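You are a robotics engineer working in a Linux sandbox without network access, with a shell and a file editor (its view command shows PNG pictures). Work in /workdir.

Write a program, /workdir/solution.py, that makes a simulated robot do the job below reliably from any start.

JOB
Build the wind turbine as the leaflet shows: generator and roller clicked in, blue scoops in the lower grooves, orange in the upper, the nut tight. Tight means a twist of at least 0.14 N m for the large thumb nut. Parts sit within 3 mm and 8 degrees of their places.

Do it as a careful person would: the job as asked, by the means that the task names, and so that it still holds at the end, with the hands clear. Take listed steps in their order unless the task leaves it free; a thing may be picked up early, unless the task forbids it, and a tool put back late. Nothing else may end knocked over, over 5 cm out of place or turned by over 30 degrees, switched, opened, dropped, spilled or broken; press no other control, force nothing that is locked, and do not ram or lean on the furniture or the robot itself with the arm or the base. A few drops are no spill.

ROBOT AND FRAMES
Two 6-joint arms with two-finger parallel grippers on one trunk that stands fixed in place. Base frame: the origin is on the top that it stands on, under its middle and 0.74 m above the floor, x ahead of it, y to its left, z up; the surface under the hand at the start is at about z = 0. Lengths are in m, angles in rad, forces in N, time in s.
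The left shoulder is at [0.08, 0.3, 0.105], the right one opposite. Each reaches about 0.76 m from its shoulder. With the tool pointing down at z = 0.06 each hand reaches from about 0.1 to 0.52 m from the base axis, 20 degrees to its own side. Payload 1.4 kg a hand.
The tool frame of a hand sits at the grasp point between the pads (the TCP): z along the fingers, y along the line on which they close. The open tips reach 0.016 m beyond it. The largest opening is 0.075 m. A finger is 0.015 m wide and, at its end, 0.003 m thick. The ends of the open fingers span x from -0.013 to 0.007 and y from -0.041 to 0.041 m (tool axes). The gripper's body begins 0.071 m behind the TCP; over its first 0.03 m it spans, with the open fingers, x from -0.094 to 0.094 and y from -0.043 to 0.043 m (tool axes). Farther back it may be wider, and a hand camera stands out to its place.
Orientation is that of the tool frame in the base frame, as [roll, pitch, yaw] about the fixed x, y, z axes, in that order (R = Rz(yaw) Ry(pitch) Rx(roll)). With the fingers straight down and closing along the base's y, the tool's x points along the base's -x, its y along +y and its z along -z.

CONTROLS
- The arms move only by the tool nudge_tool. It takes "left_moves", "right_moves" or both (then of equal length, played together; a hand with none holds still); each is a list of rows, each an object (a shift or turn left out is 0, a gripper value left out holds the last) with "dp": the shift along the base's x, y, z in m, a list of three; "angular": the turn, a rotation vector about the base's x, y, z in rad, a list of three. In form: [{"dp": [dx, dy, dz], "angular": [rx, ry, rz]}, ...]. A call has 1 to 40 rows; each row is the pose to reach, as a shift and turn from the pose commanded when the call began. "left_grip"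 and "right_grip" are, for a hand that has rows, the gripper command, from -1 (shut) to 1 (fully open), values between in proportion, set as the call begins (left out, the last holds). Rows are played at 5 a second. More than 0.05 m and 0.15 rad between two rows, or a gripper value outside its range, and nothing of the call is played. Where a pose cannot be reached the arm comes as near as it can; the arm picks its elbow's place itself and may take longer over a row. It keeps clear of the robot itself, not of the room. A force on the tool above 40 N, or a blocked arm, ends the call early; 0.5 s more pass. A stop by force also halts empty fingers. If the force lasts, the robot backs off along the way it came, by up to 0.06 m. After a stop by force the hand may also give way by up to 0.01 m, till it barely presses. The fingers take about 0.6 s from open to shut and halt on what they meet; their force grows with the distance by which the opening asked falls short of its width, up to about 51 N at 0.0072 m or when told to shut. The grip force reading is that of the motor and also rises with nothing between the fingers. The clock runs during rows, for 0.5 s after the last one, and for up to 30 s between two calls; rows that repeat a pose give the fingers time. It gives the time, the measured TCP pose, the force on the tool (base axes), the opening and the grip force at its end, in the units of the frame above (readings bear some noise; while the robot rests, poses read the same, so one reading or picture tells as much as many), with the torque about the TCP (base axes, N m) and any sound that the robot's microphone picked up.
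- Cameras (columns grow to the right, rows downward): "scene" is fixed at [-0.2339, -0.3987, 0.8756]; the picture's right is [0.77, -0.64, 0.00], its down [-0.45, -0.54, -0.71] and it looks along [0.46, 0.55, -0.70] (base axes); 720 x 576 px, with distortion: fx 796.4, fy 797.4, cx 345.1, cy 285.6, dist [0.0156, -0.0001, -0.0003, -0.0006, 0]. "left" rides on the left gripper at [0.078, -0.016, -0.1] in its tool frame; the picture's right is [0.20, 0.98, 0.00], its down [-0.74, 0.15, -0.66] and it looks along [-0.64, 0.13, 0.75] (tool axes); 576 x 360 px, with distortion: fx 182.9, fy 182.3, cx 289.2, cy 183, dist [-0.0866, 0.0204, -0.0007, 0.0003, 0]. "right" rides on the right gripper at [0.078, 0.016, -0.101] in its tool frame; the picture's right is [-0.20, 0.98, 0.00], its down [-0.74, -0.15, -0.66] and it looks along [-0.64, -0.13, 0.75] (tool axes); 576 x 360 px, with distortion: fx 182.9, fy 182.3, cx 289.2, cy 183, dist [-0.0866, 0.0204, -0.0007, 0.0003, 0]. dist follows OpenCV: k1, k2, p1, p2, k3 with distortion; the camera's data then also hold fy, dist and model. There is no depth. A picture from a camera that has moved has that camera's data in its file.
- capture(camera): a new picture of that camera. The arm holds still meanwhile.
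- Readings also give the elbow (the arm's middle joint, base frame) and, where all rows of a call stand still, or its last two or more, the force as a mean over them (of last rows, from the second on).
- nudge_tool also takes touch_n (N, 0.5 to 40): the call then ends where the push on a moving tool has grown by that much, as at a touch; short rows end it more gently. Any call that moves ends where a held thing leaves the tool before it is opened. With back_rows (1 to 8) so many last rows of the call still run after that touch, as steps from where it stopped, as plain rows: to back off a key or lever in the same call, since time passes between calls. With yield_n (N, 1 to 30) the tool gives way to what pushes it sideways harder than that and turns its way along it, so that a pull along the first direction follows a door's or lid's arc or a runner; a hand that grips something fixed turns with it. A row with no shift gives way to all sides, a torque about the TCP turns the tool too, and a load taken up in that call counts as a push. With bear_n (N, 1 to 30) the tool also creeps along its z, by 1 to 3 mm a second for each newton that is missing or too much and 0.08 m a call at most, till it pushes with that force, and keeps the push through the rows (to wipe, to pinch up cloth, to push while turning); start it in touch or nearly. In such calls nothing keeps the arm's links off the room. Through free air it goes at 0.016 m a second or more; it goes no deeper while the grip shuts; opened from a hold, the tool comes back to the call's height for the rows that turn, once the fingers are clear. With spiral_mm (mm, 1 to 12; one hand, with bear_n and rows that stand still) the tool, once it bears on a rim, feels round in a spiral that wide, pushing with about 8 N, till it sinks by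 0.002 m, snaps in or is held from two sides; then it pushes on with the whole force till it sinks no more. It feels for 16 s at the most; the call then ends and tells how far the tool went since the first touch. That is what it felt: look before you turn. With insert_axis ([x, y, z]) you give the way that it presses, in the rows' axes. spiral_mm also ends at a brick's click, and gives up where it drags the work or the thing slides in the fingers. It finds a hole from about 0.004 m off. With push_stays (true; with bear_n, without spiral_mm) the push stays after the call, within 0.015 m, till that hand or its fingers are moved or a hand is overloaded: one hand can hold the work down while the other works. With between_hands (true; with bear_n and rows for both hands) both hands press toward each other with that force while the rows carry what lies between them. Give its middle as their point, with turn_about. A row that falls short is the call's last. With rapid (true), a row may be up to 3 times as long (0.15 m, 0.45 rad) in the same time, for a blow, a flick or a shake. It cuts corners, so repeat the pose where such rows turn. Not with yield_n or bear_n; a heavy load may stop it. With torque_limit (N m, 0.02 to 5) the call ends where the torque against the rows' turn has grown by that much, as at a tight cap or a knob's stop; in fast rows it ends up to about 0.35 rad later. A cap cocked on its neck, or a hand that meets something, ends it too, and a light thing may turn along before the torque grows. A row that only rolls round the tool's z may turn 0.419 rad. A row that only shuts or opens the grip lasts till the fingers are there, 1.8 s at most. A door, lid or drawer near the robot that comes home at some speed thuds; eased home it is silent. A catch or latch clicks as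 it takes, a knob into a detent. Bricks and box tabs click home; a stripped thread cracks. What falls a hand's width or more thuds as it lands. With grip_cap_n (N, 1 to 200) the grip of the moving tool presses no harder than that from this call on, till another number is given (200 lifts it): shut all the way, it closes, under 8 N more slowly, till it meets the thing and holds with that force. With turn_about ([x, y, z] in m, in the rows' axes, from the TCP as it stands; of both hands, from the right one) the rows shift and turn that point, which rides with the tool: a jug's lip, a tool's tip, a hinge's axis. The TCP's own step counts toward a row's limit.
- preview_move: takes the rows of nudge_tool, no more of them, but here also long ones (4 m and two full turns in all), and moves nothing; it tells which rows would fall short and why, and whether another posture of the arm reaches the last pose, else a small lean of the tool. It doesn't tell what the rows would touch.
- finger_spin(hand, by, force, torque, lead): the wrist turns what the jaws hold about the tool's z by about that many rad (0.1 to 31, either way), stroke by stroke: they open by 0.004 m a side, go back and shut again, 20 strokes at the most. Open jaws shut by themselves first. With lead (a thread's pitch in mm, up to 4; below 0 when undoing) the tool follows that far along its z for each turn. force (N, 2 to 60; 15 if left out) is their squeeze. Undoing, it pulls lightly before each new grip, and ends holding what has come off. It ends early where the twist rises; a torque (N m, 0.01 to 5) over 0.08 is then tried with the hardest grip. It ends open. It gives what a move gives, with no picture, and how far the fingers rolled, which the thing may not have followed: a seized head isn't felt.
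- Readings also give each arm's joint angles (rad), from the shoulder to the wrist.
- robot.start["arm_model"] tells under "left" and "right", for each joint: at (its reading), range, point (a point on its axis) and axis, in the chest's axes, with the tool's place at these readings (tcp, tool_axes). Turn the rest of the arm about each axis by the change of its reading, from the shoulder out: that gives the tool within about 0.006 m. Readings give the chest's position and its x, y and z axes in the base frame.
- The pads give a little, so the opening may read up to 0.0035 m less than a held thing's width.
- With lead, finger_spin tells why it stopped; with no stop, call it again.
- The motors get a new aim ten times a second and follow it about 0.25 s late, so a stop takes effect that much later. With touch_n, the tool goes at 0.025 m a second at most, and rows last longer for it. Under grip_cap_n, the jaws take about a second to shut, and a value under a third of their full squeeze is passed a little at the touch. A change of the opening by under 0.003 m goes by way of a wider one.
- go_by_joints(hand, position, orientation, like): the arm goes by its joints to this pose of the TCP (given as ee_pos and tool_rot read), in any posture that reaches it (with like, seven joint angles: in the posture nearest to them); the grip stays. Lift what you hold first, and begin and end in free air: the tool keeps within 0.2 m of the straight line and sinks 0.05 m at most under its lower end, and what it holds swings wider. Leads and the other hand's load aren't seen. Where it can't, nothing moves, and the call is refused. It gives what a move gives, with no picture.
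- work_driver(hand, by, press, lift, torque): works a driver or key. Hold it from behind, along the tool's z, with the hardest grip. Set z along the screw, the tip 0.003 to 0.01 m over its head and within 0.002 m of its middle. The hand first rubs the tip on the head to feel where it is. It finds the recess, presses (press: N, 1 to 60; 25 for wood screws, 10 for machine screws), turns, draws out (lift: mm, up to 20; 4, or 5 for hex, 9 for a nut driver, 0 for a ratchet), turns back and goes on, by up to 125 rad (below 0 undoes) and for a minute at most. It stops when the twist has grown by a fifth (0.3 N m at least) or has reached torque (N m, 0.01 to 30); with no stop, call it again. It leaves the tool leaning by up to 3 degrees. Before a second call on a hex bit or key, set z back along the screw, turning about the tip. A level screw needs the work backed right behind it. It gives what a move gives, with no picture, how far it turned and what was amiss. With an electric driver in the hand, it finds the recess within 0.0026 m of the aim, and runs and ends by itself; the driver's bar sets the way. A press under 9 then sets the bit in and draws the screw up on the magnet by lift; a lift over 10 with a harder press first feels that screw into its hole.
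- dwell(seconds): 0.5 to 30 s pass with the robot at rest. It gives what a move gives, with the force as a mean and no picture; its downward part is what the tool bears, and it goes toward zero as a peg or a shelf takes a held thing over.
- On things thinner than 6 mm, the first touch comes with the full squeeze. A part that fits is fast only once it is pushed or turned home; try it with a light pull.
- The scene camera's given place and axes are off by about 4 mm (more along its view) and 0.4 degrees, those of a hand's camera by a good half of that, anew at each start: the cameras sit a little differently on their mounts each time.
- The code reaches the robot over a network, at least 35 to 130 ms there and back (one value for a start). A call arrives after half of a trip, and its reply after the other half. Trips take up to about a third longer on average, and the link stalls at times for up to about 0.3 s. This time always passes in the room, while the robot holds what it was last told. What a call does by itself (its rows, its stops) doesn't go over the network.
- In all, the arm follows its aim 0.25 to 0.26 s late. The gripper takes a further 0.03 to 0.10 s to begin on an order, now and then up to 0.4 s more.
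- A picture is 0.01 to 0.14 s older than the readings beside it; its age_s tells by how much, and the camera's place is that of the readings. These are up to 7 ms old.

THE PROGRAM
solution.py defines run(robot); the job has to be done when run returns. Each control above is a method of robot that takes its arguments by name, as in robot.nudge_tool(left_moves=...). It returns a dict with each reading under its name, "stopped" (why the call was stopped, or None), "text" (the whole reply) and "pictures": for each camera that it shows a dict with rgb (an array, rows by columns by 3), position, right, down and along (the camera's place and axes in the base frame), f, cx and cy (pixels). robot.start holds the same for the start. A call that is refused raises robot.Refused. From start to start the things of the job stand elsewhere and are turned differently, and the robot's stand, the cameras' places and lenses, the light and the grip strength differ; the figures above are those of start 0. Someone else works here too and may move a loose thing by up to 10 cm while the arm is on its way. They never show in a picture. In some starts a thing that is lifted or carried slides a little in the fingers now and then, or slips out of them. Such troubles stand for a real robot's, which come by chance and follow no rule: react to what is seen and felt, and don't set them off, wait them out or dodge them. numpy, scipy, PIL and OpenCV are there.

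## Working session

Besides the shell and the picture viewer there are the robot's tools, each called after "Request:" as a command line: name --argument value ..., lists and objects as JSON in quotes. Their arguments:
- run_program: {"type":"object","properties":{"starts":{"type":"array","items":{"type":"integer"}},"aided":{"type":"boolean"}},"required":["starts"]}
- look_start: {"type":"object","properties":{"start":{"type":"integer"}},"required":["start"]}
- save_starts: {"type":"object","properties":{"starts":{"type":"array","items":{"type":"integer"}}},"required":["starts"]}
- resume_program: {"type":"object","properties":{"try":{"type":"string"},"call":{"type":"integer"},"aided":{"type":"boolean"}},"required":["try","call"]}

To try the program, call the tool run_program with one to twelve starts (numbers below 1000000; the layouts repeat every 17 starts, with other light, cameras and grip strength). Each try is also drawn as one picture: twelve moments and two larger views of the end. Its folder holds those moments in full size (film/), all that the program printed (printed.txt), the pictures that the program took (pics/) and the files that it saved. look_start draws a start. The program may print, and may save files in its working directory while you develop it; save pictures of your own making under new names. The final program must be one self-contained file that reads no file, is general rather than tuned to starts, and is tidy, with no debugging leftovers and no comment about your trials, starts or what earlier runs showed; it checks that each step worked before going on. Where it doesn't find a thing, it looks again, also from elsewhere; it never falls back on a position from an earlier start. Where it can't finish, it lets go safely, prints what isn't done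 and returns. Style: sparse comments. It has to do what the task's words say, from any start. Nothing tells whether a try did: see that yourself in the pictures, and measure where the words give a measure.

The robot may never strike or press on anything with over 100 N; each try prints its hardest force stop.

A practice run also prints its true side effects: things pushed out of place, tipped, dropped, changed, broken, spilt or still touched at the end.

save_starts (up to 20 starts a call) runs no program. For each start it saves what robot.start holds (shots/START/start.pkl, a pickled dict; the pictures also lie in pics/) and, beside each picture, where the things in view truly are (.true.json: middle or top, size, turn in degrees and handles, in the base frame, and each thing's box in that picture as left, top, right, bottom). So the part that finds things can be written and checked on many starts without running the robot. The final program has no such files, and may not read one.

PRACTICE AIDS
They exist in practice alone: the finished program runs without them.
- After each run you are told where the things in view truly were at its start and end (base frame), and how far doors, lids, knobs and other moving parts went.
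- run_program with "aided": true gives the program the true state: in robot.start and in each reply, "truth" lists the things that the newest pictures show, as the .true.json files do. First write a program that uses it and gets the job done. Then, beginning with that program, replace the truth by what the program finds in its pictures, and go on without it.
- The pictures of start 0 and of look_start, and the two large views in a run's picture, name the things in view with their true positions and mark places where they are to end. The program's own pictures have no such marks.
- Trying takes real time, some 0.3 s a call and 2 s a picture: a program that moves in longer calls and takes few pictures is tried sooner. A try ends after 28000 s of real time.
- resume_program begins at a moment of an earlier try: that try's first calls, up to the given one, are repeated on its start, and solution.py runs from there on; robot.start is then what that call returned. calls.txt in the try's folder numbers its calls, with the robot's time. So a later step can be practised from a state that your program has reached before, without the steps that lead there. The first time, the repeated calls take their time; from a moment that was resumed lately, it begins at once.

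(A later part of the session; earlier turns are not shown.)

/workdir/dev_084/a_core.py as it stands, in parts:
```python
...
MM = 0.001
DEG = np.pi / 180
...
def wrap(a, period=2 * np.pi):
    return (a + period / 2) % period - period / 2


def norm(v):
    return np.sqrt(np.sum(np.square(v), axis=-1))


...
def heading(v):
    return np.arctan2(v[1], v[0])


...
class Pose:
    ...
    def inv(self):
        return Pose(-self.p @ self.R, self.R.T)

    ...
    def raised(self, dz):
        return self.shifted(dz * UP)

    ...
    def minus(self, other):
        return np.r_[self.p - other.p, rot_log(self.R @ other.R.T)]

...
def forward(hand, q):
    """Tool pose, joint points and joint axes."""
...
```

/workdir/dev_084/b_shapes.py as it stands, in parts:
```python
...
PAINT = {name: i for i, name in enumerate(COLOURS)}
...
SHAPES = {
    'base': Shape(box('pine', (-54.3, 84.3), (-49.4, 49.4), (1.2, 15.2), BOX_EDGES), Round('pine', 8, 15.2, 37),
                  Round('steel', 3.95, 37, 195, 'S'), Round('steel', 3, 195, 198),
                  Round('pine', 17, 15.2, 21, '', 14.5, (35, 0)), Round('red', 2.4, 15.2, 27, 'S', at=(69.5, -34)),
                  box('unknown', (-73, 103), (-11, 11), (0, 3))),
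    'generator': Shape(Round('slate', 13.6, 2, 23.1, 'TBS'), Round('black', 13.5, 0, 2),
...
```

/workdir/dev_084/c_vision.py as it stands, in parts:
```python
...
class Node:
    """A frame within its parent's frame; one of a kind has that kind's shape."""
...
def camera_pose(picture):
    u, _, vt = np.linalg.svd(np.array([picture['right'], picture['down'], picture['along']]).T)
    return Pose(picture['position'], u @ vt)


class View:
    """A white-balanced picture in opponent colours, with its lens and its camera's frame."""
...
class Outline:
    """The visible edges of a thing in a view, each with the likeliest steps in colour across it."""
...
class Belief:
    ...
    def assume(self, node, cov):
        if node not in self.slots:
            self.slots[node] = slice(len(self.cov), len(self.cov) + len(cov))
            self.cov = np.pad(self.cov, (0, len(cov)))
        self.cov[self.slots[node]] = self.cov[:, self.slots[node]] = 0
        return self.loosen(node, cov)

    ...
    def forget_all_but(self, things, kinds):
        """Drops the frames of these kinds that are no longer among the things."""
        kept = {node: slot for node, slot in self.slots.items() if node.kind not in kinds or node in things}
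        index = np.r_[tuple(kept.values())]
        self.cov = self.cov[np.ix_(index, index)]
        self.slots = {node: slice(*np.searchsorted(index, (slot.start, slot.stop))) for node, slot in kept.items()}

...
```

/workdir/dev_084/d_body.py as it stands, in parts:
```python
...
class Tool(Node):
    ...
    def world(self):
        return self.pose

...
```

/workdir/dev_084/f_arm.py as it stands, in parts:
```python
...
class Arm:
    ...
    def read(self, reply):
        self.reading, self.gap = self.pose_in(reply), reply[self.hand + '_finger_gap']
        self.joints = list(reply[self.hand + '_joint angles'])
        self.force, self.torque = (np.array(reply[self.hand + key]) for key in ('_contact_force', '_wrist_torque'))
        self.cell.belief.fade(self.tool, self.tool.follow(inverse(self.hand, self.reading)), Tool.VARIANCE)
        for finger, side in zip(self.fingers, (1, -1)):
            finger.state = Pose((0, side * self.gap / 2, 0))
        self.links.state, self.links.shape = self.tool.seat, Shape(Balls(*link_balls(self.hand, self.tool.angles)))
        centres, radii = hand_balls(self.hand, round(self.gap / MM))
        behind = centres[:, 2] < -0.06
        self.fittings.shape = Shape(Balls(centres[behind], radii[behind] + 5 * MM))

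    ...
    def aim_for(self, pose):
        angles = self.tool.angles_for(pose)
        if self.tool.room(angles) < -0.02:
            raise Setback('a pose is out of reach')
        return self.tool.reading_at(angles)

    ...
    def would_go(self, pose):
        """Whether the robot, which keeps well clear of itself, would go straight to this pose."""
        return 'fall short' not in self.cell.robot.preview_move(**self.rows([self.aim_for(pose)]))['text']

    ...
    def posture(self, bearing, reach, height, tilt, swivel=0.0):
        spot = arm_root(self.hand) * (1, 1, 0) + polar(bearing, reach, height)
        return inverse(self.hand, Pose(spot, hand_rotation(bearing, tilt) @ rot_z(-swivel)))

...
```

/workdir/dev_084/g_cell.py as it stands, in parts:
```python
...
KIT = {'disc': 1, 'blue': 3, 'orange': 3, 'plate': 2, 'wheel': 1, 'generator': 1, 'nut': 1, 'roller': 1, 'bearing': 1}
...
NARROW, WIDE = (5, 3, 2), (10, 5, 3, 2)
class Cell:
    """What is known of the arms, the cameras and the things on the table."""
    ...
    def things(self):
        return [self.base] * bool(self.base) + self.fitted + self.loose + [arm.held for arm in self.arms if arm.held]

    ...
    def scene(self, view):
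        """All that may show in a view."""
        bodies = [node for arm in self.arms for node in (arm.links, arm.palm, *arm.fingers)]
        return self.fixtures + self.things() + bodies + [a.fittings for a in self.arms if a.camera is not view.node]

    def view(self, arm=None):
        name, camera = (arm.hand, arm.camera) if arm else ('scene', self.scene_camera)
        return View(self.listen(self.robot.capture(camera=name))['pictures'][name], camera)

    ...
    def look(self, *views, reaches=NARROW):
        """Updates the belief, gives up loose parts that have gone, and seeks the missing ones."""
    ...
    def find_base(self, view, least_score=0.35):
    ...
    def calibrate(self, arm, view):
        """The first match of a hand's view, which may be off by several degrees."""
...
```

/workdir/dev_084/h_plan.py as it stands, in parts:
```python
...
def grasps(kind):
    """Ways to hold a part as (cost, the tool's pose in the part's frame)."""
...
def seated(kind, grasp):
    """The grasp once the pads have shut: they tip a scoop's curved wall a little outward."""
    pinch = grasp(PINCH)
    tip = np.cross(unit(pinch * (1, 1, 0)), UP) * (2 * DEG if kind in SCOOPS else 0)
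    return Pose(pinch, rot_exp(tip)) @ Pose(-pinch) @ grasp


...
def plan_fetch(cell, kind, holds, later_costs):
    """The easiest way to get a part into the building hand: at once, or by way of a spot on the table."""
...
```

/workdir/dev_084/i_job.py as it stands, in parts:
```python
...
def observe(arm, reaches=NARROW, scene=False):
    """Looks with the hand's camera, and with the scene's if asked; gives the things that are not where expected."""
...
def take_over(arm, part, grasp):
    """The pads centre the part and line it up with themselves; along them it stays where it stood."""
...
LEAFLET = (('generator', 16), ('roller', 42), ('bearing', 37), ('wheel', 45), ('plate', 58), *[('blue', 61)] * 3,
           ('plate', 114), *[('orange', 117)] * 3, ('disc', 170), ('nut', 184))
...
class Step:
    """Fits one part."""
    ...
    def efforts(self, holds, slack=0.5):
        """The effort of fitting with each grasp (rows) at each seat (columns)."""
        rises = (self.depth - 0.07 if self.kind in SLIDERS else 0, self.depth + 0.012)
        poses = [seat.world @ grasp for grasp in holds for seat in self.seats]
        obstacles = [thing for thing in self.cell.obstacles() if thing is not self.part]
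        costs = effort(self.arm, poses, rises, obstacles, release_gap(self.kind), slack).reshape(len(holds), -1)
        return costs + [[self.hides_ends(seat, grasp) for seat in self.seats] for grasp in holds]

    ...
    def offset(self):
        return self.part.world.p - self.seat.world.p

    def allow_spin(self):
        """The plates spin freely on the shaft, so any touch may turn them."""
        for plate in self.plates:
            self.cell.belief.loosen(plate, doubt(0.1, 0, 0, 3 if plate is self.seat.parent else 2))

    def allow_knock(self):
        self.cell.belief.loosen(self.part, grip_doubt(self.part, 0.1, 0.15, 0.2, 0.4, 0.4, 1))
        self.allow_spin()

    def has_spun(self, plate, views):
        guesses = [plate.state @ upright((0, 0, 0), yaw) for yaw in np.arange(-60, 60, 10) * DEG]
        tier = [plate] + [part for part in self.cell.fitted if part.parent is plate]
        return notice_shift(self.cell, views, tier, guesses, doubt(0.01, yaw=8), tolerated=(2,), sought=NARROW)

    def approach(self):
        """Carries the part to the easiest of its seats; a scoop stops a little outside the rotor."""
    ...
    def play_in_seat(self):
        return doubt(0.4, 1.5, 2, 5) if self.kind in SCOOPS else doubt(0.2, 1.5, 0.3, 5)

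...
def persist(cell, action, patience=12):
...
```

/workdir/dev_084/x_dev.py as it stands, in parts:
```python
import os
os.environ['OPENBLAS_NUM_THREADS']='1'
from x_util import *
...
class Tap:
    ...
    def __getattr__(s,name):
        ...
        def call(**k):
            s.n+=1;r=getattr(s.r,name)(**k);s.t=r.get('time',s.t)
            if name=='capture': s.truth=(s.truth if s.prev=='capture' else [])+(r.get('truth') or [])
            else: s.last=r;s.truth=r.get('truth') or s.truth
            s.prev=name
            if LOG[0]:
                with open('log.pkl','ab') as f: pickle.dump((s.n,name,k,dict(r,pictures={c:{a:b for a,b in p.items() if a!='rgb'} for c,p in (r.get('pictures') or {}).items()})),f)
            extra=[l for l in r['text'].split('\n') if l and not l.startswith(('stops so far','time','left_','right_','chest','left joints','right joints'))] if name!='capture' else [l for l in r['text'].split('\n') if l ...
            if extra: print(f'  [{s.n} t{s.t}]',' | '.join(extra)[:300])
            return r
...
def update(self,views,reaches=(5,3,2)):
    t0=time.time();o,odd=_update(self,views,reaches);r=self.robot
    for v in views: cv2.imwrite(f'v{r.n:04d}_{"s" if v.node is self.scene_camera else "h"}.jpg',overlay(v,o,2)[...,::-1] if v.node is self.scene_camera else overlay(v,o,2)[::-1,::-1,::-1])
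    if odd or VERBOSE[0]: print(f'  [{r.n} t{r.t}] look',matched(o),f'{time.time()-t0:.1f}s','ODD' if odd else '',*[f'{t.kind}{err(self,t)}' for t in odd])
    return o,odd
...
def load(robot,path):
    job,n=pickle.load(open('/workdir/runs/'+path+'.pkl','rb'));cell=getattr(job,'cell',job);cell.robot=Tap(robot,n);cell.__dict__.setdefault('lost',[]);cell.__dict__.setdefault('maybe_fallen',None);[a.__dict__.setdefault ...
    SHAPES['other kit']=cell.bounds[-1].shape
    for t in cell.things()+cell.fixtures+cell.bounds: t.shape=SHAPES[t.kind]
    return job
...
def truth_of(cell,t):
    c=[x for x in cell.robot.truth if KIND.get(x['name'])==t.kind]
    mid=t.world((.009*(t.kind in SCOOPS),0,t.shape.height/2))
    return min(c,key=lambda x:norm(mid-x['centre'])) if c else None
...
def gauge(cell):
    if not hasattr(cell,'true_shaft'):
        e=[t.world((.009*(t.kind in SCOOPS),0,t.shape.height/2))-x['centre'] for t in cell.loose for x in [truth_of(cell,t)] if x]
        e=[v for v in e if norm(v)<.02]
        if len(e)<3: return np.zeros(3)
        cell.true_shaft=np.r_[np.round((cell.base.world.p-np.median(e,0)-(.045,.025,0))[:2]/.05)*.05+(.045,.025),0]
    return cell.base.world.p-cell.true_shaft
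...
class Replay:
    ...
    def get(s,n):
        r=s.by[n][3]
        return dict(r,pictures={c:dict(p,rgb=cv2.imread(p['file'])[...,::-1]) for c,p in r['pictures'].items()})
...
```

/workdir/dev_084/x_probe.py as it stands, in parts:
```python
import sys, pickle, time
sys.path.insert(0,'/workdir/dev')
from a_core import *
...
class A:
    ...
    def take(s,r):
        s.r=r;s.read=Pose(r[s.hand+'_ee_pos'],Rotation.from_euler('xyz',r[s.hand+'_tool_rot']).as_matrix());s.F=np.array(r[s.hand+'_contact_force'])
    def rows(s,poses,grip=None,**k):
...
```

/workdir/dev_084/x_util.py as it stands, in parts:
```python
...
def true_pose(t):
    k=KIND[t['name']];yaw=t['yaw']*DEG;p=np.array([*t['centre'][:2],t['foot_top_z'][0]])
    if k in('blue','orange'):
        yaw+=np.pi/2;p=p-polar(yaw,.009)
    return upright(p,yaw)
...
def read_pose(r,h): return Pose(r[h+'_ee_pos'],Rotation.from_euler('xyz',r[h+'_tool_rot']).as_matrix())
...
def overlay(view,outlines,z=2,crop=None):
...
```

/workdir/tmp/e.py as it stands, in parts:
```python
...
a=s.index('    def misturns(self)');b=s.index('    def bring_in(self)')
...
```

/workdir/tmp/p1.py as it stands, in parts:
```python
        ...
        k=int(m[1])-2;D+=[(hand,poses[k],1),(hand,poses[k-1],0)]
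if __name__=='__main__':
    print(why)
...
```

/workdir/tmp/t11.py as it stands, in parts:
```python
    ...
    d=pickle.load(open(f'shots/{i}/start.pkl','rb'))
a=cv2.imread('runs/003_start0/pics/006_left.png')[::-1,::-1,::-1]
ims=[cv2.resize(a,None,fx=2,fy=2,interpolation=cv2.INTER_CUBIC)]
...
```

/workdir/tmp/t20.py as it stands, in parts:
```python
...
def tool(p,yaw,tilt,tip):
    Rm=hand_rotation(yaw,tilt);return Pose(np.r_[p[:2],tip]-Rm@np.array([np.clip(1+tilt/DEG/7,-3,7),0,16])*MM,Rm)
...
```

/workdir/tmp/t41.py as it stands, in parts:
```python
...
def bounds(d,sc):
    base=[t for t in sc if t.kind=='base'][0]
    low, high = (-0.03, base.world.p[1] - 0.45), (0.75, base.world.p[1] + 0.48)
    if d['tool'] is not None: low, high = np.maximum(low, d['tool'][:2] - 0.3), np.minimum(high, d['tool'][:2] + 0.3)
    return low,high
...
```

```bash
cd /workdir; cat dev/d_body.py | sed -n 1,140p; cat > tmp/r8004.py <<'EOF'
import sys;sys.path.insert(0,'/workdir/dev')
from x_dev import *
import x_dev
Cell.update=x_dev._update;Cell.add_loose=x_dev._add
D='/workdir/runs/084_start8004/pics/'
class Fake:
    class Refused(Exception): pass
    def __init__(s): s.start=pickle.load(open('/workdir/shots/8004/start.pkl','rb'));s.queue=[]
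    def capture(s,camera):
        n=s.queue.pop(0);return {'text':'','pictures':{camera:pic(n,camera)}}
def pic(n,c): return dict(json.load(open(f'{D}{n:03d}_{c}.json')),rgb=cv2.imread(f'{D}{n:03d}_{c}.png')[...,::-1])
def put(arm,pose,gap):
    r=dict(arm.cell.robot.start);r[arm.hand+'_ee_pos']=pose.p;r[arm.hand+'_tool_rot']=Rotation.from_matrix(pose.R).as_euler('xyz');r[arm.hand+'_finger_gap']=gap;arm.read(r);arm.aim=arm.reading
def at(arm,n,gap,*more):
    s=arm.cell.robot.start;mount=read_pose(s,'left').inv()@camera_pose(s['pictures']['left'])
    put(arm,camera_pose(pic(n,'left'))@mount.inv(),gap);arm.cell.robot.queue=[n,*more]
def setup():
    cell=Cell(Fake());arm=cell.arms[0];B=cell.belief
    put(cell.arms[1],forward('right',cell.arms[1].posture(-1.2,.37,.2,.3))[0],.075)
    cell.find_base(View(cell.robot.start['pictures']['scene'],cell.scene_camera)) if 0 else None
    cell.robot.queue=[0,0];cell.find_base(cell.view())
    print('base',cell.base.world.p,[p.kind for p in cell.loose])
    keep=[min((p for p in cell.loose if p.kind==k),key=lambda p:norm(p.world.p-q)) for k,q in (('orange',(.336,-.106,0)),('disc',(.22,.36,0)),('nut',(.43,-.07,0)))]
    lefts=sorted(int(p[:3]) for p in os.listdir(D) if p.endswith('left.png'))[1:4]
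    for n in lefts:
        at(arm,n,.075);v=cell.view(arm)
        if not arm.calibrated: cell.calibrate(arm,v)
        cell.look(v,reaches=WIDE)
    cell.loose=keep
    for kind,h in LEAFLET[:11]:
        st=Step(cell,kind,h);seat=st.seats[0]
        if kind=='orange': seat=min(st.seats,key=lambda s:s.world.p[0])
        st.part=Node(seat.state,seat.parent,kind);cell.fitted.append(st.part);B.assume(st.part,st.play_in_seat())
    B.forget_all_but(cell.things(),KIT)
    at(arm,566,.010,567);print(cell.look(cell.view(arm),cell.view(),reaches=WIDE))
    st=Step(cell,'orange',117)
    costs,holds=zip(*grasps('orange'));fitting=st.efforts([seated('orange',g) for g in holds],1.5).min(1)
    plan=plan_fetch(cell,'orange',holds,costs+fitting);print('tilt',np.arccos(-plan.grasp.R[2,2])/DEG,'arc',heading(plan.grasp((0.004,0,0.016)))/DEG)
    at(arm,570,.018,571);observe(arm,WIDE,scene=True);at(arm,575,.018);cell.update([cell.view(arm)])
    g=min(holds,key=lambda g:norm((plan.part.world@g).raised(6*MM).minus(arm.tool.world)*[1,1,1,.1,.1,.1]));print('tilt',np.arccos(-g.R[2,2])/DEG,'arc',heading(g((0.004,0,0.016)))/DEG,(plan.part.world@g).raised(6*MM).minus(arm.tool.world)/np.repeat([MM,DEG],3))
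    put(arm,arm.aim_for(plan.part.world@g),.0037);take_over(arm,plan.part,g);st.part=plan.part;st.seat=st.seats[0]
    return cell,arm,st
def say(st,tag): print(tag,'off',st.offset()*1e3,'lean',st.part.world.R[:2,2]/DEG,'in hand',st.part.state.p*1e3)
if __name__=='__main__':
    cell,arm,st=setup();r=cell.robot;cell.robot=None;pickle.dump(st,open('/workdir/tmp/r8004.pkl','wb'));cell.robot=r
    at(arm,584,.0037);observe(arm,WIDE);say(st,'584')
    at(arm,586,.0037,587);st.allow_spin();observe(arm,(8,4,2),scene=True);say(st,'586')
    at(arm,590,.0037);observe(arm);say(st,'590')
    at(arm,607,.0037);say(st,'before 607');st.allow_knock();observe(arm);say(st,'607')
EOF
cd tmp; time python3 r8004.py
```

```text
from c_vision import *


# ---------------------------------------------------------- the arm's body

def weight_torques(hand, q):
    tool, points, axes = forward(hand, q)
    masses = np.array([0, 1.24, 0.85, 0.46, 0.35, 0.65])
    centres = np.array([points[0], (points[1] + points[2]) / 2, (points[2] + points[3]) / 2,
                        (points[3] + 3 * points[4]) / 4 + 0.04 * axes[4], points[4] + 0.036 * tool.R[:, 2],
                        tool((-0.044, 0, -0.09))])
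    return np.array([np.cross(masses[j:] @ (centres[j:] - points[j]), -9.81 * UP) @ axes[j] for j in range(6)])


class Tool(Node):
    """The true tool frame. Its errors: joint zeros, sag under weight, wander with posture, and the arm's seat."""
    SAG = np.array([0, 0.55, 0.45, 5.5, 8, 0]) * 1e-3
    PLAY = np.array([1.2, 0, 0, 2.5, 1.9, 1.0]) * 1e-3
    VARIANCE = np.square(1e-3 * np.array([15, 15, 15, 35, 35, 35, 0, 0.4, 0.4, 3.5, 6, 0,
                                          0.8, 0.6, 0.6, 1.5, 1.5, 1.5, 4, 4, 3, 8, 12, 0]))

    def __init__(self, hand, q):
        super().__init__(np.zeros(24))
        self.hand, self.q, self.trend = hand, q, np.zeros(6)
        self.follow(q)

    def follow(self, q):
        """Takes a new reading; gives the share of each error that outlasts the move."""
        moved, self.q, self.torques = q - self.q, q, weight_torques(self.hand, q)
        self.trend = np.clip(self.trend + moved / 0.002, -1, 1)
        self.correct(self.state, 0)
        return np.repeat([1, 1, np.exp(-0.01 - norm(moved) / 0.5), 1], 6)

    def bend(self, torques):
        zeros, sag, wander, _ = self.state.reshape(4, 6)
        return zeros + (self.SAG + sag) * torques + wander + self.PLAY * np.clip(torques / 0.15 - self.trend, -1, 1)

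    def correct(self, state, step):
        self.state = state + step
        root = Pose(arm_root(self.hand))
        self.seat = root.plus(self.state[18:]) @ root.inv()
        self.angles = self.q + self.bend(self.torques)
        pose, self.points, self.axes = forward(self.hand, self.angles)
        self.pose = self.seat @ pose

    @property
    def world(self):
        return self.pose

    def twists(self):
        joints = twists_about(self.seat(self.points), self.axes @ self.seat.R.T)
        return np.hstack([joints, joints * self.torques, joints, Node(Pose(arm_root(self.hand))).twists()])

    def angles_for(self, pose):
        return inverse(self.hand, self.seat.inv() @ pose)

    def pose_at(self, angles):
        return self.seat @ forward(self.hand, angles)[0]

    def reading_at(self, angles):
        """The pose that is read when the joints truly stand at these angles."""
        return forward(self.hand, angles - self.bend(weight_torques(self.hand, angles - self.state[:6])))[0]

    def room(self, angles):
        return -1.0 if angles is None else min(joint_room(angles), joint_room(angles - self.state[:6]))


def link_balls(hand, q):
    """Balls that fill the arm from the shoulder to the gripper's motor."""
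    tool, points, axes = forward(hand, q)
    crook = points[2] + 0.06 * rot_z(q[0]) @ rot_y(q[1] + q[2]) @ UP
    centres = np.vstack([np.linspace(points[1], points[2], 7), np.linspace(crook, points[3], 7), points[4],
                         points[4] + 0.055 * axes[4], (points[3] + points[4]) / 2 + 0.04 * axes[4],
                         tool((-0.044, 0, -0.12))])
    return centres, MM * np.array([55, 42, 38, 38, 38, 42, 55, 55, 40, 36, 36, 36, 40, 48, 40, 42, 42, 36])


@functools.lru_cache(maxsize=None)
def hand_balls(hand, gap_mm):
    """Balls that fill the camera, the palm and the fingers, in the tool's frame."""
    balls = [(87, -18 * SIDE[hand], -111, 19)]
    balls += [(x, -(6 + 0.14 * x) * SIDE[hand], -111, 6) for x in range(-8, 70, 8)]
    balls += [(x, y, -84, 18) for x in (-80, -62, -44, -26, -9) for y in (-28, 0, 28)]
    balls += [(x, side * (gap_mm / 2 + 12), -63, 12) for x in (-84, -64, -44, -24, -5) for side in (1, -1)]
    for z, back, thick in ((14, -8, 3), (8, -12, 4), (2, -16, 5), (-5, -21, 6), (-14, -28, 8), (-25, -36, 12),
                           (-38, -45, 18), (-50, -56, 24)):
        balls += [(x, side * (gap_mm + thick) / 2, z, thick / 2)
                  for x in np.linspace(back + thick / 2, 7 - thick / 2, 4) for side in (1, -1)]
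    balls = np.array(balls) * MM
    return balls[:, :3], balls[:, 3]


def camera_mount(hand):
    side = SIDE[hand]
    return camera_pose({'position': (0.0782, -0.0162 * side, -0.1007), 'right': (0.2031 * side, 0.9792, 0),
                        'down': (-0.7385, 0.1532 * side, -0.6566), 'along': (-0.643, 0.1333 * side, 0.7542)})
base [0.29 0.12 0.  ] ['disc', 'blue', 'blue', 'blue', 'orange', 'orange', 'orange', 'plate', 'plate', 'wheel', 'generator', 'nut', 'roller']
[]
tilt 19.999999999999993 arc 36.71943262486217
tilt 19.999999999999993 arc 36.71943262486217 [ 0.67 -0.32  2.35 -0.35 -0.06 -0.44]
584 off [   8.06 -213.23  -95.24] lean [1.54 0.81] in hand [ 16.42 -17.47  56.33]
586 off [ 6.71 -7.08 19.45] lean [0.01 0.26] in hand [ 16.46 -17.52  56.53]
590 off [ 0.31  1.17 11.67] lean [-0.48 -0.29] in hand [ 16.47 -17.56  56.47]
before 607 off [-5.51  0.47  7.28] lean [ 6.2  -0.47] in hand [ 16.47 -17.56  56.47]
slid orange 0.68 0.97 [-1.2 -0.6  3.7  1.2 -2.7  1.1]
607 off [-2.73 -1.01  3.49] lean [3.13 1.37] in hand [ 15.25 -19.04  60.8 ]
real	0m12.066s
user	0m11.397s
sys	0m0.484s
```

```bash
cd /workdir/tmp; cat > r8004b.py <<'EOF'
from r8004 import *
import i_job
def fresh():
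    st=pickle.load(open('/workdir/tmp/r8004.pkl','rb'));cell=st.cell;cell.robot=Fake();arm=cell.arms[0]
    for t in cell.things()+cell.fixtures+[x for a in cell.arms for x in a.fingers+[a.palm]]: t.shape=SHAPES[t.kind]
    return cell,arm,st
if __name__=='__main__':
    cell,arm,st=fresh();ims=[];_ns=i_job.notice_shift
    def shot(views,things):
        o=[Outline(views[0],t,cell.scene(views[0]),2) for t in things];ims.append(overlay(views[0],o,6,(245,105,315,195))[::-1,::-1])
    def ns(cell,views,things,*a,**k):
        shot(views,things);r=_ns(cell,views,things,*a,**k)
        if r: shot(views,things)
        return r
    i_job.notice_shift=ns
    at(arm,584,.0037);observe(arm,WIDE);say(st,'584')
    at(arm,586,.0037,587);st.allow_spin();observe(arm,(8,4,2),scene=True);say(st,'586')
    at(arm,590,.0037);observe(arm);say(st,'590')
    at(arm,607,.0037);say(st,'before 607');st.allow_knock();observe(arm);say(st,'607')
    ims+=[ims[0]*0]*(-len(ims)%3)
    cv2.imwrite('b.png',np.vstack([np.hstack(ims[i:i+3]) for i in range(0,len(ims),3)])[...,::-1])
EOF
python3 r8004b.py
```

```text
584 off [   8.06 -213.23  -95.24] lean [1.54 0.81] in hand [ 16.42 -17.47  56.33]
586 off [ 6.71 -7.08 19.45] lean [0.01 0.26] in hand [ 16.46 -17.52  56.53]
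590 off [ 0.31  1.17 11.67] lean [-0.48 -0.29] in hand [ 16.47 -17.56  56.47]
before 607 off [-5.51  0.47  7.28] lean [ 6.2  -0.47] in hand [ 16.47 -17.56  56.47]
slid orange 0.68 0.97 [-1.2 -0.6  3.7  1.2 -2.7  1.1]
607 off [-2.73 -1.01  3.49] lean [3.13 1.37] in hand [ 15.25 -19.04  60.8 ]
```

View /workdir/tmp/b.png

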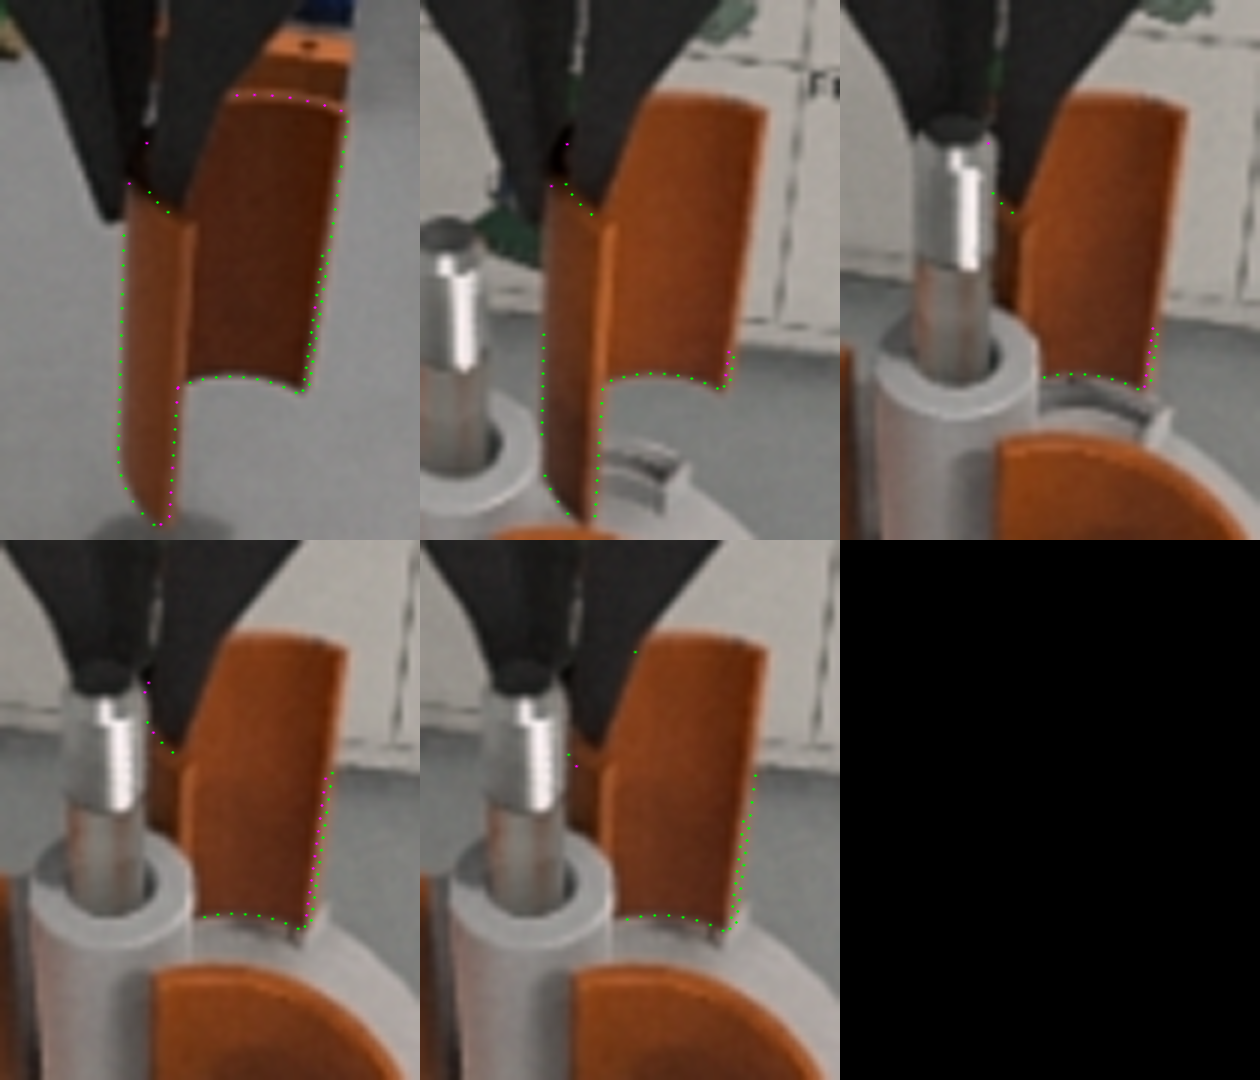

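```bash
cd /workdir; ls -t tmp/*.py | head -40 | tr '\n' ' '; grep -l Replay tmp/*.py | xargs ls -t | head -5; grep -n "print'" dev/*.py; grep -n -A6 "^SHADES\|^PAINT" dev/b_shapes.py | head -30; ls -d runs/0{63,64,69,72}_* | tr '\n' ' '; f=$(grep -l Replay tmp/*.py | xargs ls -t | head -2); for x in $f; do echo "== $x"; cat $x; done
```

```text
tmp/r8004b.py tmp/r8004.py tmp/built_084.py tmp/p5.py tmp/e12.py tmp/e11.py tmp/e10.py tmp/p4.py tmp/e9.py tmp/p3.py tmp/p2.py tmp/p1.py tmp/sheet2.py tmp/built_073.py tmp/t93.py tmp/t92.py tmp/t91.py tmp/t90.py tmp/jt.py tmp/t84.py tmp/t86.py tmp/cmp2.py tmp/t82.py tmp/t85.py tmp/t83.py tmp/t81.py tmp/mp.py tmp/built_064.py tmp/cmp.py tmp/t80.py tmp/pk.py tmp/e4.py tmp/t71.py tmp/t76.py tmp/t75.py tmp/t74.py tmp/t73.py tmp/t72.py tmp/e3.py tmp/e2.py tmp/t93.py
tmp/t86.py
tmp/t82.py
tmp/t81.py
tmp/t80.py
dev/b_shapes.py:11:    'print': (140, 140, 140), 'unknown': (100, 100, 100),
dev/b_shapes.py:193:    'leaflets': Shape(*(Block('print', [(x, *yz) for x in xs for yz in EASEL]) for xs in ((-245, 245), (440, 900)))),
dev/c_vision.py:134:        good &= (paints != PAINT['print']).all(0) | (paints == PAINT['black']).any(0)
13:PAINT = {name: i for i, name in enumerate(COLOURS)}
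14-OPPONENT = np.array([[1 / 3, 1 / 3, 1 / 3], [0.7071, -0.7071, 0], [0.4082, 0.4082, -0.8165]], np.float32)
15:SHADES = np.array(list(COLOURS.values())) @ OPPONENT.T
16-
17-
18-def spread(length, step, least):
19-    n = int(np.clip(length / step, least, 70))
20-    return (np.arange(n) + 0.5) / n
21-
runs/063_start182 runs/063_start183 runs/063_start184 runs/063_start185 runs/063_start186 runs/063_start187 runs/063_start188 runs/063_start189 runs/063_start190 runs/063_start191 runs/063_start197 runs/063_start199 runs/064_start200 runs/064_start201 runs/064_start202 runs/064_start203 runs/064_start204 runs/064_start205 runs/064_start206 runs/064_start207 runs/064_start208 runs/064_start209 runs/064_start210 runs/064_start211 runs/069_start212 runs/069_start213 runs/069_start214 runs/069_start215 runs/069_start216 runs/069_start217 runs/069_start218 runs/069_start219 runs/069_start220 runs/069_start221 runs/069_start222 runs/069_start223 runs/072_start224 runs/072_start225 runs/072_start226 runs/072_start227 runs/072_start228 runs/072_start229 runs/072_start230 runs/072_start231 == tmp/t93.py
"""replay a step; share and error of the loose parts of a kind at each look"""
import sys,os,glob;sys.path.insert(0,os.environ.get('DEV','/workdir/dev'));os.chdir('/workdir/tmp/f')
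from x_dev import *
import x_dev,io,i_job
out=sys.stdout;run,k,kind=sys.argv[1],int(sys.argv[2]),sys.argv[3];ims=[]
def update(self,views,reaches=(5,3,2)):
    o,odd=x_dev._update(self,views,reaches)
    for p in self.loose:
        if p.kind==kind:
            print(self.robot.n,[matched([x for x in o if x.view is v],p) for v in views],err(self,p),'gauge',f1(gauge(self)*1e3),'odd' if p in odd else '',end=' ',file=out)
            for v in views:
                paints,scene=paint_map(v,PATCHES[kind][0]),[t for t in self.scene(v) if t is not p]
                c=Node(p.world,None,kind);own=settle(v,paints,c,scene);s,t=match_at(v,paints,kind,p.world(skin(kind).mean(0))*(1,1,0),scene)
                print(f'| own {own:.2f} best {s:.2f}',err(self,t),end=' ',file=out)
                u=v.project(p.world(p.shape.middle))
                if v.inside(u): ims.append(cv2.getRectSubPix(np.ascontiguousarray(overlay(v,o,3)),(240,240),tuple(map(float,u*3))))
            print(file=out)
    if self.robot.n>int(sys.argv[4]): raise EOFError
    return o,odd
Cell.update=update
n=pickle.load(open(f'/workdir/runs/{run}/state_s{k}.pkl','rb'))[1] if k>=0 else 0
try:
    if k<0: Cell(Tap(Replay(run))).explore()
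    else: cell=load(Replay(run,n),f'{run}/state_s{k}');persist(cell,Step(cell,*LEAFLET[k]).run)
except (EOFError,Setback) as e: print(e)
ims=ims[:15];ims+=[0*ims[0]]*(-len(ims)%5);cv2.imwrite('/workdir/tmp/a.png',np.vstack([np.hstack(ims[i:i+5]) for i in range(0,len(ims),5)])[...,::-1])
== tmp/t86.py
import sys,os,glob;sys.path.insert(0,'/workdir/dev');os.chdir('/workdir/tmp/f')
from x_dev import *
import h_plan
HOLDS['blue']=HOLDS['blue']._replace(tilts=(30,7,4,40,20,0))
for run in sys.argv[1:]:
    n=pickle.load(open(f'/workdir/runs/{run}/state_s7.pkl','rb'))[1];cell=load(Replay(run,n),f'{run}/state_s7');s=Step(cell,*LEAFLET[7]);arm=s.arm
    costs,holds=zip(*grasps('blue'));fit=s.efforts([seated('blue',g) for g in holds],1.5).min(1);print(run,cell.base.world.p)
    for i in np.argsort(fit+costs)[:9]:
        if np.isinf(fit[i]): break
        g=holds[i];pose=s.seats[0].world.raised(.013);part=Node(pose,None,'blue');eye=(pose@g@arm.camera.state).p
        pts=pose(np.array([polar(a,.018,z) for a in np.linspace(-1.57,1.57,7) for z in (.005,.02,.035)]))
        vis=cast([cell.base]+cell.fitted,eye,unit(pts-eye))[0]>norm(pts-eye)
        free=arm.clearance([arm.tool.angles_for(s.seats[0].world@seated('blue',g))],cell.obstacles(),.01)[0]
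        tool=Node(pose@g);cam=Node(arm.camera.state,tool);part=Node(g.inv(),tool,'blue');view=View(cell.robot.start['pictures']['left'],cam)
        o=Outline(view,part,cell.fixtures+cell.things()+[part]+gripper_nodes(tool,.004),2);o.strength[:]=1;o.steps[:]=np.sum(view.project(part.world(o.points))*o.across,1)[:,None]
        T=part.twists();H=T.T@o.information(1)[:,:6]@T;P=grip_doubt(part,1.2,.5,1.3,1.5,1.3,5);C=np.linalg.solve(np.eye(6)+P@H,P)
        Q=np.kron(np.eye(2),rot_z(-tool.world.yaw)@tool.world.R);sd=np.sqrt(np.diag(Q@C@Q.T))/np.repeat([MM,DEG],3)
        print(o.count,sd,'  tilt',round(np.arccos(-g.R[2,2])/DEG),'arc',round(heading(g((0.004,0,0.016)))/DEG),'own',round(costs[i],2),'fit',fit[i].round(2),'free',round(free*1e3,1),'vis',''.join(str(v) for v in vis.reshape(7,3).sum(1)))
```

```bash
cd /workdir/tmp; mkdir -p held f; cat > h1.py <<'EOF'
"""snapshots right after take_over for all scoop steps of aided runs"""
import sys,os,glob;sys.path.insert(0,'/workdir/dev');os.chdir('/workdir/tmp/f')
from x_dev import *
import x_dev,io,i_job,contextlib
Cell.update=x_dev._update;Cell.add_loose=x_dev._add
class Done(Exception): pass
_to=i_job.take_over
for run in sys.argv[1:]:
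    for k in (5,6,7,9,10,11):
        try:
            n=pickle.load(open(f'/workdir/runs/{run}/state_s{k}.pkl','rb'))[1];cell=load(Replay(run,n),f'{run}/state_s{k}')
        except FileNotFoundError: continue
        st=Step(cell,*LEAFLET[k])
        if not any(e[1]=='preview_move' for e in cell.robot.r.log): Arm.would_go=lambda *a:True
        def take_over(arm,part,grasp):
            _to(arm,part,grasp)
            if arm.stopover is None:
                r=cell.robot;cell.robot=None;st.part=part;st.mismatch=(part.state.minus(grasp.inv())/np.repeat([MM,DEG],3));pickle.dump((st,r.n),open(f'/workdir/tmp/held/{run}_{k}.pkl','wb'));raise Done
        i_job.take_over=take_over
        try:
            with contextlib.redirect_stdout(io.StringIO()): persist(cell,st.run)
        except Done: print(run,k,'ok',st.mismatch,flush=True)
        except (EOFError,Setback) as e: print(run,k,e,flush=True)
EOF
(python3 h1.py $(cd ../runs; ls -d 069_*) > h1a.txt 2>&1 &) ; time python3 h1.py $(cd ../runs; ls -d 072_*) > h1b.txt 2>&1; sleep 5; grep -c ok h1a.txt h1b.txt; grep -v ok h1a.txt h1b.txt | head -20
```

```text
h1a.txt:0
h1b.txt:0
h1a.txt:Traceback (most recent call last):
h1a.txt:  File "/workdir/dev/i_job.py", line 168, in fetch
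h1a.txt:    pick(plan.arm, plan.part, plan.grasp)
h1a.txt:    ~~~~^^^^^^^^^^^^^^^^^^^^^^^^^^^^^^^^^
h1a.txt:  File "/workdir/dev/i_job.py", line 118, in pick
h1a.txt:    take_over(arm, part, grasp)
h1a.txt:    ~~~~~~~~~^^^^^^^^^^^^^^^^^^
h1a.txt:  File "/workdir/tmp/h1.py", line 18, in take_over
h1a.txt:    r=cell.robot;cell.robot=None;st.part=part;st.mismatch=(part.state.minus(grasp.inv())/np.repeat([MM,DEG],3));pickle.dump((st,r.n),open(f'/workdir/tmp/held/{run}_{k}.pkl','wb'));raise Done
h1a.txt:                                                                                                                                                                                    ^^^^^^^^^^
h1a.txt:Done
h1a.txt:
h1a.txt:During handling of the above exception, another exception occurred:
h1a.txt:
h1a.txt:Traceback (most recent call last):
h1a.txt:  File "/workdir/dev/i_job.py", line 523, in persist
h1a.txt:    return action()
h1a.txt:  File "/workdir/dev/i_job.py", line 495, in run
h1a.txt:    self.place()
h1a.txt:    ~~~~~~~~~~^^
real	0m5.197s
user	0m4.534s
sys	0m0.136s
```

```bash
cd /workdir/tmp; cmp ../solution.py built_084.py && echo solution-is-084; pgrep -af h1.py; sed -i "s/'wb'));raise Done/'wb'));cell.robot=r;raise Done/" h1.py; grep -c "cell.robot=r;raise Done" h1.py
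python3 h1.py $(cd ../runs; ls -d 069_*) > h1a.txt 2>&1 &
python3 h1.py $(cd ../runs; ls -d 072_*) > h1b.txt 2>&1; wait; grep -c ok h1a.txt h1b.txt; grep -v ok h1a.txt h1b.txt | cut -c1-200 | head -20
```

```text
solution-is-084
1
h1a.txt:72
h1b.txt:47
h1b.txt:072_start225 11 replay ends at 759 go_by_joints
```

```bash
cd /workdir/tmp; cat > h2.py <<'EOF'
"""replays the looks between take_over and the first entry; prints errors against the truth"""
import sys,os,glob;sys.path.insert(0,os.environ.get('DEV','/workdir/dev'));os.environ['OPENBLAS_NUM_THREADS']='1';os.chdir('/workdir/tmp/f')
import i_job
from x_dev import *
import x_dev,io,contextlib
Cell.update=x_dev._update;Cell.add_loose=x_dev._add;Cell.seek=lambda *a:None;Cell.is_misread=lambda *a:False
Arm.travel=Arm.slide=lambda *a:None
class End(Exception): pass
def skip(cell):
    r=cell.robot.r;n=0
    while r.by[r.n+1][1]!='capture':
        name=r.by[r.n+1][1];rep=getattr(cell.robot,name)();n+=1
        if name!='preview_move': cell.take(rep)
    if cell.arms[0].gap<.0015: raise End
    return n
def gaug(st):
    cell,part=st.cell,st.part;x=truth_of(cell,part);mid=part.world((.009,0,.026))
    t=min(x['tilt'],180-x['tilt'])
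    return np.r_[(mid-gauge(cell)-x['centre'])*1e3,part.world.lean/DEG-t,wrap(part.world.yaw-true_pose(x).yaw,np.pi)/DEG]
res={};replays={}
for f in sorted(glob.glob('/workdir/tmp/held/*.pkl')):
    key=f.split('/')[-1][:-4];run=key.rsplit('_',1)[0]
    if len(sys.argv)>2 and key not in sys.argv[2:]: continue
    st,n=pickle.load(open(f,'rb'));cell=st.cell;arm=st.arm
    if run not in replays: replays={run:Replay(run)}
    replays[run].n=n;cell.robot=Tap(replays[run],n);SHAPES['other kit']=cell.bounds[-1].shape
    for t in cell.things()+cell.fixtures+[x for a in cell.arms for x in a.fingers+[a.palm]]: t.shape=SHAPES[t.kind]
    slid=[];stage='lift';i_job.debug=lambda *a:slid.append((stage,)+a[1:]);r=res[key]={'slid':slid}
    try:
        skip(cell);observe(arm,WIDE)
        stage='appr';skip(cell);st.approach()
        if st.has_spun(st.plates[-1],[cell.view(arm)]): skip(cell);st.approach()
        stage='lined';skip(cell);r['odd']=st.part in observe(arm);r['lined']=gaug(st)
        stage='seen';skip(cell);R=cell.robot.r
        if R.by[R.n][1]=='go_by_joints': st.allow_knock();observe(arm);r['seen']=gaug(st);r['off']=np.r_[st.offset()*1e3,st.part.world.lean/DEG]
    except (End,EOFError,KeyError,Setback) as e: r['end']=repr(e)
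    if len(sys.argv)>2: print(key,r)
pickle.dump(res,open(f'/workdir/tmp/{sys.argv[1]}.res','wb'))
EOF
cat > h3.py <<'EOF'
import pickle,sys,numpy as np
np.set_printoptions(precision=2,suppress=True,linewidth=200)
R={v:pickle.load(open(f'/workdir/tmp/{v}.res','rb')) for v in sys.argv[1:]}
for v,res in R.items():
    for s in ('lined','seen'):
        E=np.array([r[s] for r in res.values() if s in r]);xy=np.hypot(*E[:,:2].T)
        print(v,s,len(E),'rms',np.sqrt((E**2).mean(0)),'mean',E.mean(0),'xy>1.5:',(xy>1.5).sum(),'>2.2:',(xy>2.2).sum(),'max',abs(E).max(0))
    print('   slid',{s:sum(x[0]==s and x[1]!='plate' for r in res.values() for x in r['slid']) for s in ('lift','appr','lined','seen')},'odd',sum(r.get('odd',0) for r in res.values()))
first=next(iter(R.values()))
for k in first:
    if any(res[k]['slid'] or 'lined' in res[k] and np.hypot(*res[k]['lined'][:2])>2 for res in R.values()):
        for v,res in R.items(): print(k[4:],v,res[k].get('lined',np.zeros(0)).round(1),*[f'{s[0]} {s[1][0]} {s[2]}>{s[3]} {s[4]}' for s in res[k]['slid']])
EOF
rm -rf v1; cp -r ../dev v1; python3 - <<'EOF'
p='/workdir/tmp/v1/c_vision.py';s=open(p).read()
old="good &= (paints != PAINT['print']).all(0) | (paints == PAINT['black']).any(0)"
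assert old in s
open(p,'w').write(s.replace(old,old+" | coloured & bool(self.in_hand)"))
EOF
python3 h2.py v0 > h2a.txt 2>&1 &
time DEV=/workdir/tmp/v1 python3 h2.py v1 2>&1 | tail -5; wait; tail -5 h2a.txt; python3 h3.py v0 v1
```

```text
Traceback (most recent call last):
  File "/workdir/tmp/h2.py", line 24, in <module>
    st,n=pickle.load(open(f,'rb'));cell=st.cell;arm=st.arm
                                        ^^^^^^^
AttributeError: 'bytes' object has no attribute 'cell'
Traceback (most recent call last):
  File "/workdir/tmp/h2.py", line 24, in <module>
    st,n=pickle.load(open(f,'rb'));cell=st.cell;arm=st.arm
                                        ^^^^^^^
AttributeError: 'bytes' object has no attribute 'cell'
real	5m34.583s
user	9m48.052s
sys	0m1.068s
Traceback (most recent call last):
  File "/workdir/tmp/h3.py", line 3, in <module>
    R={v:pickle.load(open(f'/workdir/tmp/{v}.res','rb')) for v in sys.argv[1:]}
                     ~~~~^^^^^^^^^^^^^^^^^^^^^^^^^^^^^^
FileNotFoundError: [Errno 2] No such file or directory: '/workdir/tmp/v0.res'
```

```bash
cd /workdir/tmp; mkdir -p held2; find held -name '*.pkl' -newer h1.py -exec mv {} held2/ \; ; ls held2 | wc -l; sed -i 's#tmp/held/#tmp/held2/#' h2.py h1.py; python3 h2.py test 069_start218_11 069_start214_11 | cut -c1-600
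python3 h2.py v0 > h2a.txt 2>&1 &
time DEV=/workdir/tmp/v1 python3 h2.py v1 2>&1 | tail -5; wait; tail -5 h2a.txt; python3 h3.py v0 v1
```

```text
119
069_start214_11 {'slid': [('lift', 'orange', 0.57, 0.92, array([-4.9,  1.3, -4. , -3.7, -1.9, -3.8])), ('appr', 'orange', 0.63, 0.96, array([-2.6,  0. ,  1.3, -0.2, -3.2, -0.1]))], 'odd': False, 'lined': array([-0.2 , -0.74,  0.23, -0.21, -0.15]), 'seen': array([ 0.42, -0.81,  0.74,  0.72, -0.31]), 'off': array([ 1.07, -0.04, -0.34,  0.72])}
069_start218_11 {'slid': [], 'odd': False, 'lined': array([-0.5 , -0.48, -0.07,  0.48, -0.69]), 'seen': array([-0.37, -0.69,  0.68, -0.13, -0.68]), 'off': array([0.54, 0.43, 0.36, 0.87])}
v0 lined 119 rms [0.52 0.47 0.52 0.57 0.82] mean [-0.19  0.    0.2  -0.12 -0.05] xy>1.5: 2 >2.2: 0 max [1.83 1.42 1.18 1.52 3.19]
v0 seen 71 rms [0.55 0.49 0.46 0.79 0.79] mean [-0.01 -0.11 -0.01  0.11 -0.14] xy>1.5: 4 >2.2: 0 max [1.83 1.66 1.4  4.09 1.99]
   slid {'lift': 1, 'appr': 3, 'lined': 2, 'seen': 4} odd 0
v1 lined 119 rms [0.54 0.47 0.52 0.56 0.84] mean [-0.21 -0.    0.21 -0.11 -0.11] xy>1.5: 2 >2.2: 0 max [1.93 1.44 1.35 1.52 3.19]
v1 seen 71 rms [0.6  0.5  0.46 0.79 0.8 ] mean [-0.03 -0.12  0.01  0.13 -0.14] xy>1.5: 4 >2.2: 0 max [2.06 1.66 1.4  4.09 1.99]
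   slid {'lift': 1, 'appr': 2, 'lined': 2, 'seen': 4} odd 0
start213_10 v0 [-0.3 -0.3 -0.2 -1.   0.6] seen o 0.68>0.96 [ 0.6  2.4 -1.8 -3.2  1.7  0.4]
start213_10 v1 [-1.2 -0.3  0.3 -0.9  0.4] seen o 0.78>0.96 [ 0.7  2.4 -1.7 -3.2  1.6  0.3]
start214_11 v0 [-0.2 -0.7  0.2 -0.2 -0.2] lift o 0.57>0.92 [-4.9  1.3 -4.  -3.7 -1.9 -3.8] appr o 0.63>0.96 [-2.6  0.   1.3 -0.2 -3.2 -0.1]
start214_11 v1 [-0.2 -0.7  0.2 -0.1 -0. ] lift o 0.57>0.92 [-4.9  1.3 -4.  -3.7 -1.9 -3.8] appr o 0.69>0.95 [-2.5  0.   1.3 -0.3 -3.1 -0.1]
start215_10 v0 [-1.   0.6  1.1  0.9  2.2] appr o 0.76>0.98 [ 2.4 -0.6 -0.7 -1.3  2.6 -2.2] lined o 0.68>0.98 [ 3.7 -0.9 -1.2  1.1  3.1 -1. ]
start215_10 v1 [-0.4  0.4  0.5  0.1  0.9] lined o 0.69>0.97 [ 4.5 -1.1 -0.5  0.7  3.4 -1.9]
start218_10 v0 [-0.1  0.6  0.6 -0.3 -1.1] appr o 0.54>1.0 [-2.9 -0.1  2.7  0.5 -4.5  0.6]
start218_10 v1 [-0.   0.6  0.6 -0.3 -1.2] appr o 0.6>1.0 [-3.  -0.1  2.7  0.6 -4.6  0.5]
start220_6 v0 [ 0.4 -0.4  0.2 -0.4  0.4] seen b 0.58>0.96 [ 0.2 -1.7  0.2  2.1  0.3 -0.1]
start220_6 v1 [ 0.4 -0.4  0.2 -0.4  0.4] seen b 0.58>0.96 [ 0.2 -1.7  0.2  2.1  0.3 -0.1]
start222_6 v0 [ 0.5  0.1  0.4 -0.1  0.6] seen b 0.62>0.86 [-0.6 -2.8  0.8  3.5 -0.7 -0.2]
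start222_6 v1 [ 0.5  0.1  0.4 -0.1  0.6] seen b 0.62>0.86 [-0.6 -2.8  0.8  3.5 -0.7 -0.2]
start224_10 v0 [ 0.3  1.  -0.2 -0.7  1.2] seen o 0.59>0.86 [ 0.5  2.3 -1.  -2.3  1.   1.1]
start224_10 v1 [ 0.3  1.  -0.2 -0.8  1.2] seen o 0.64>0.86 [ 0.7  2.4 -1.2 -2.6  1.4  1.1]
start227_6 v0 [-0.1  0.  -0.5  0.8 -3.2] lined b 0.58>0.84 [-0.1  0.2  0.7 -0.2 -0.1  2.3]
start227_6 v1 [-0.1  0.  -0.5  0.8 -3.2] lined b 0.58>0.84 [-0.1  0.2  0.7 -0.2 -0.1  2.3]
real	5m47.641s
user	11m7.063s
sys	0m1.156s
```

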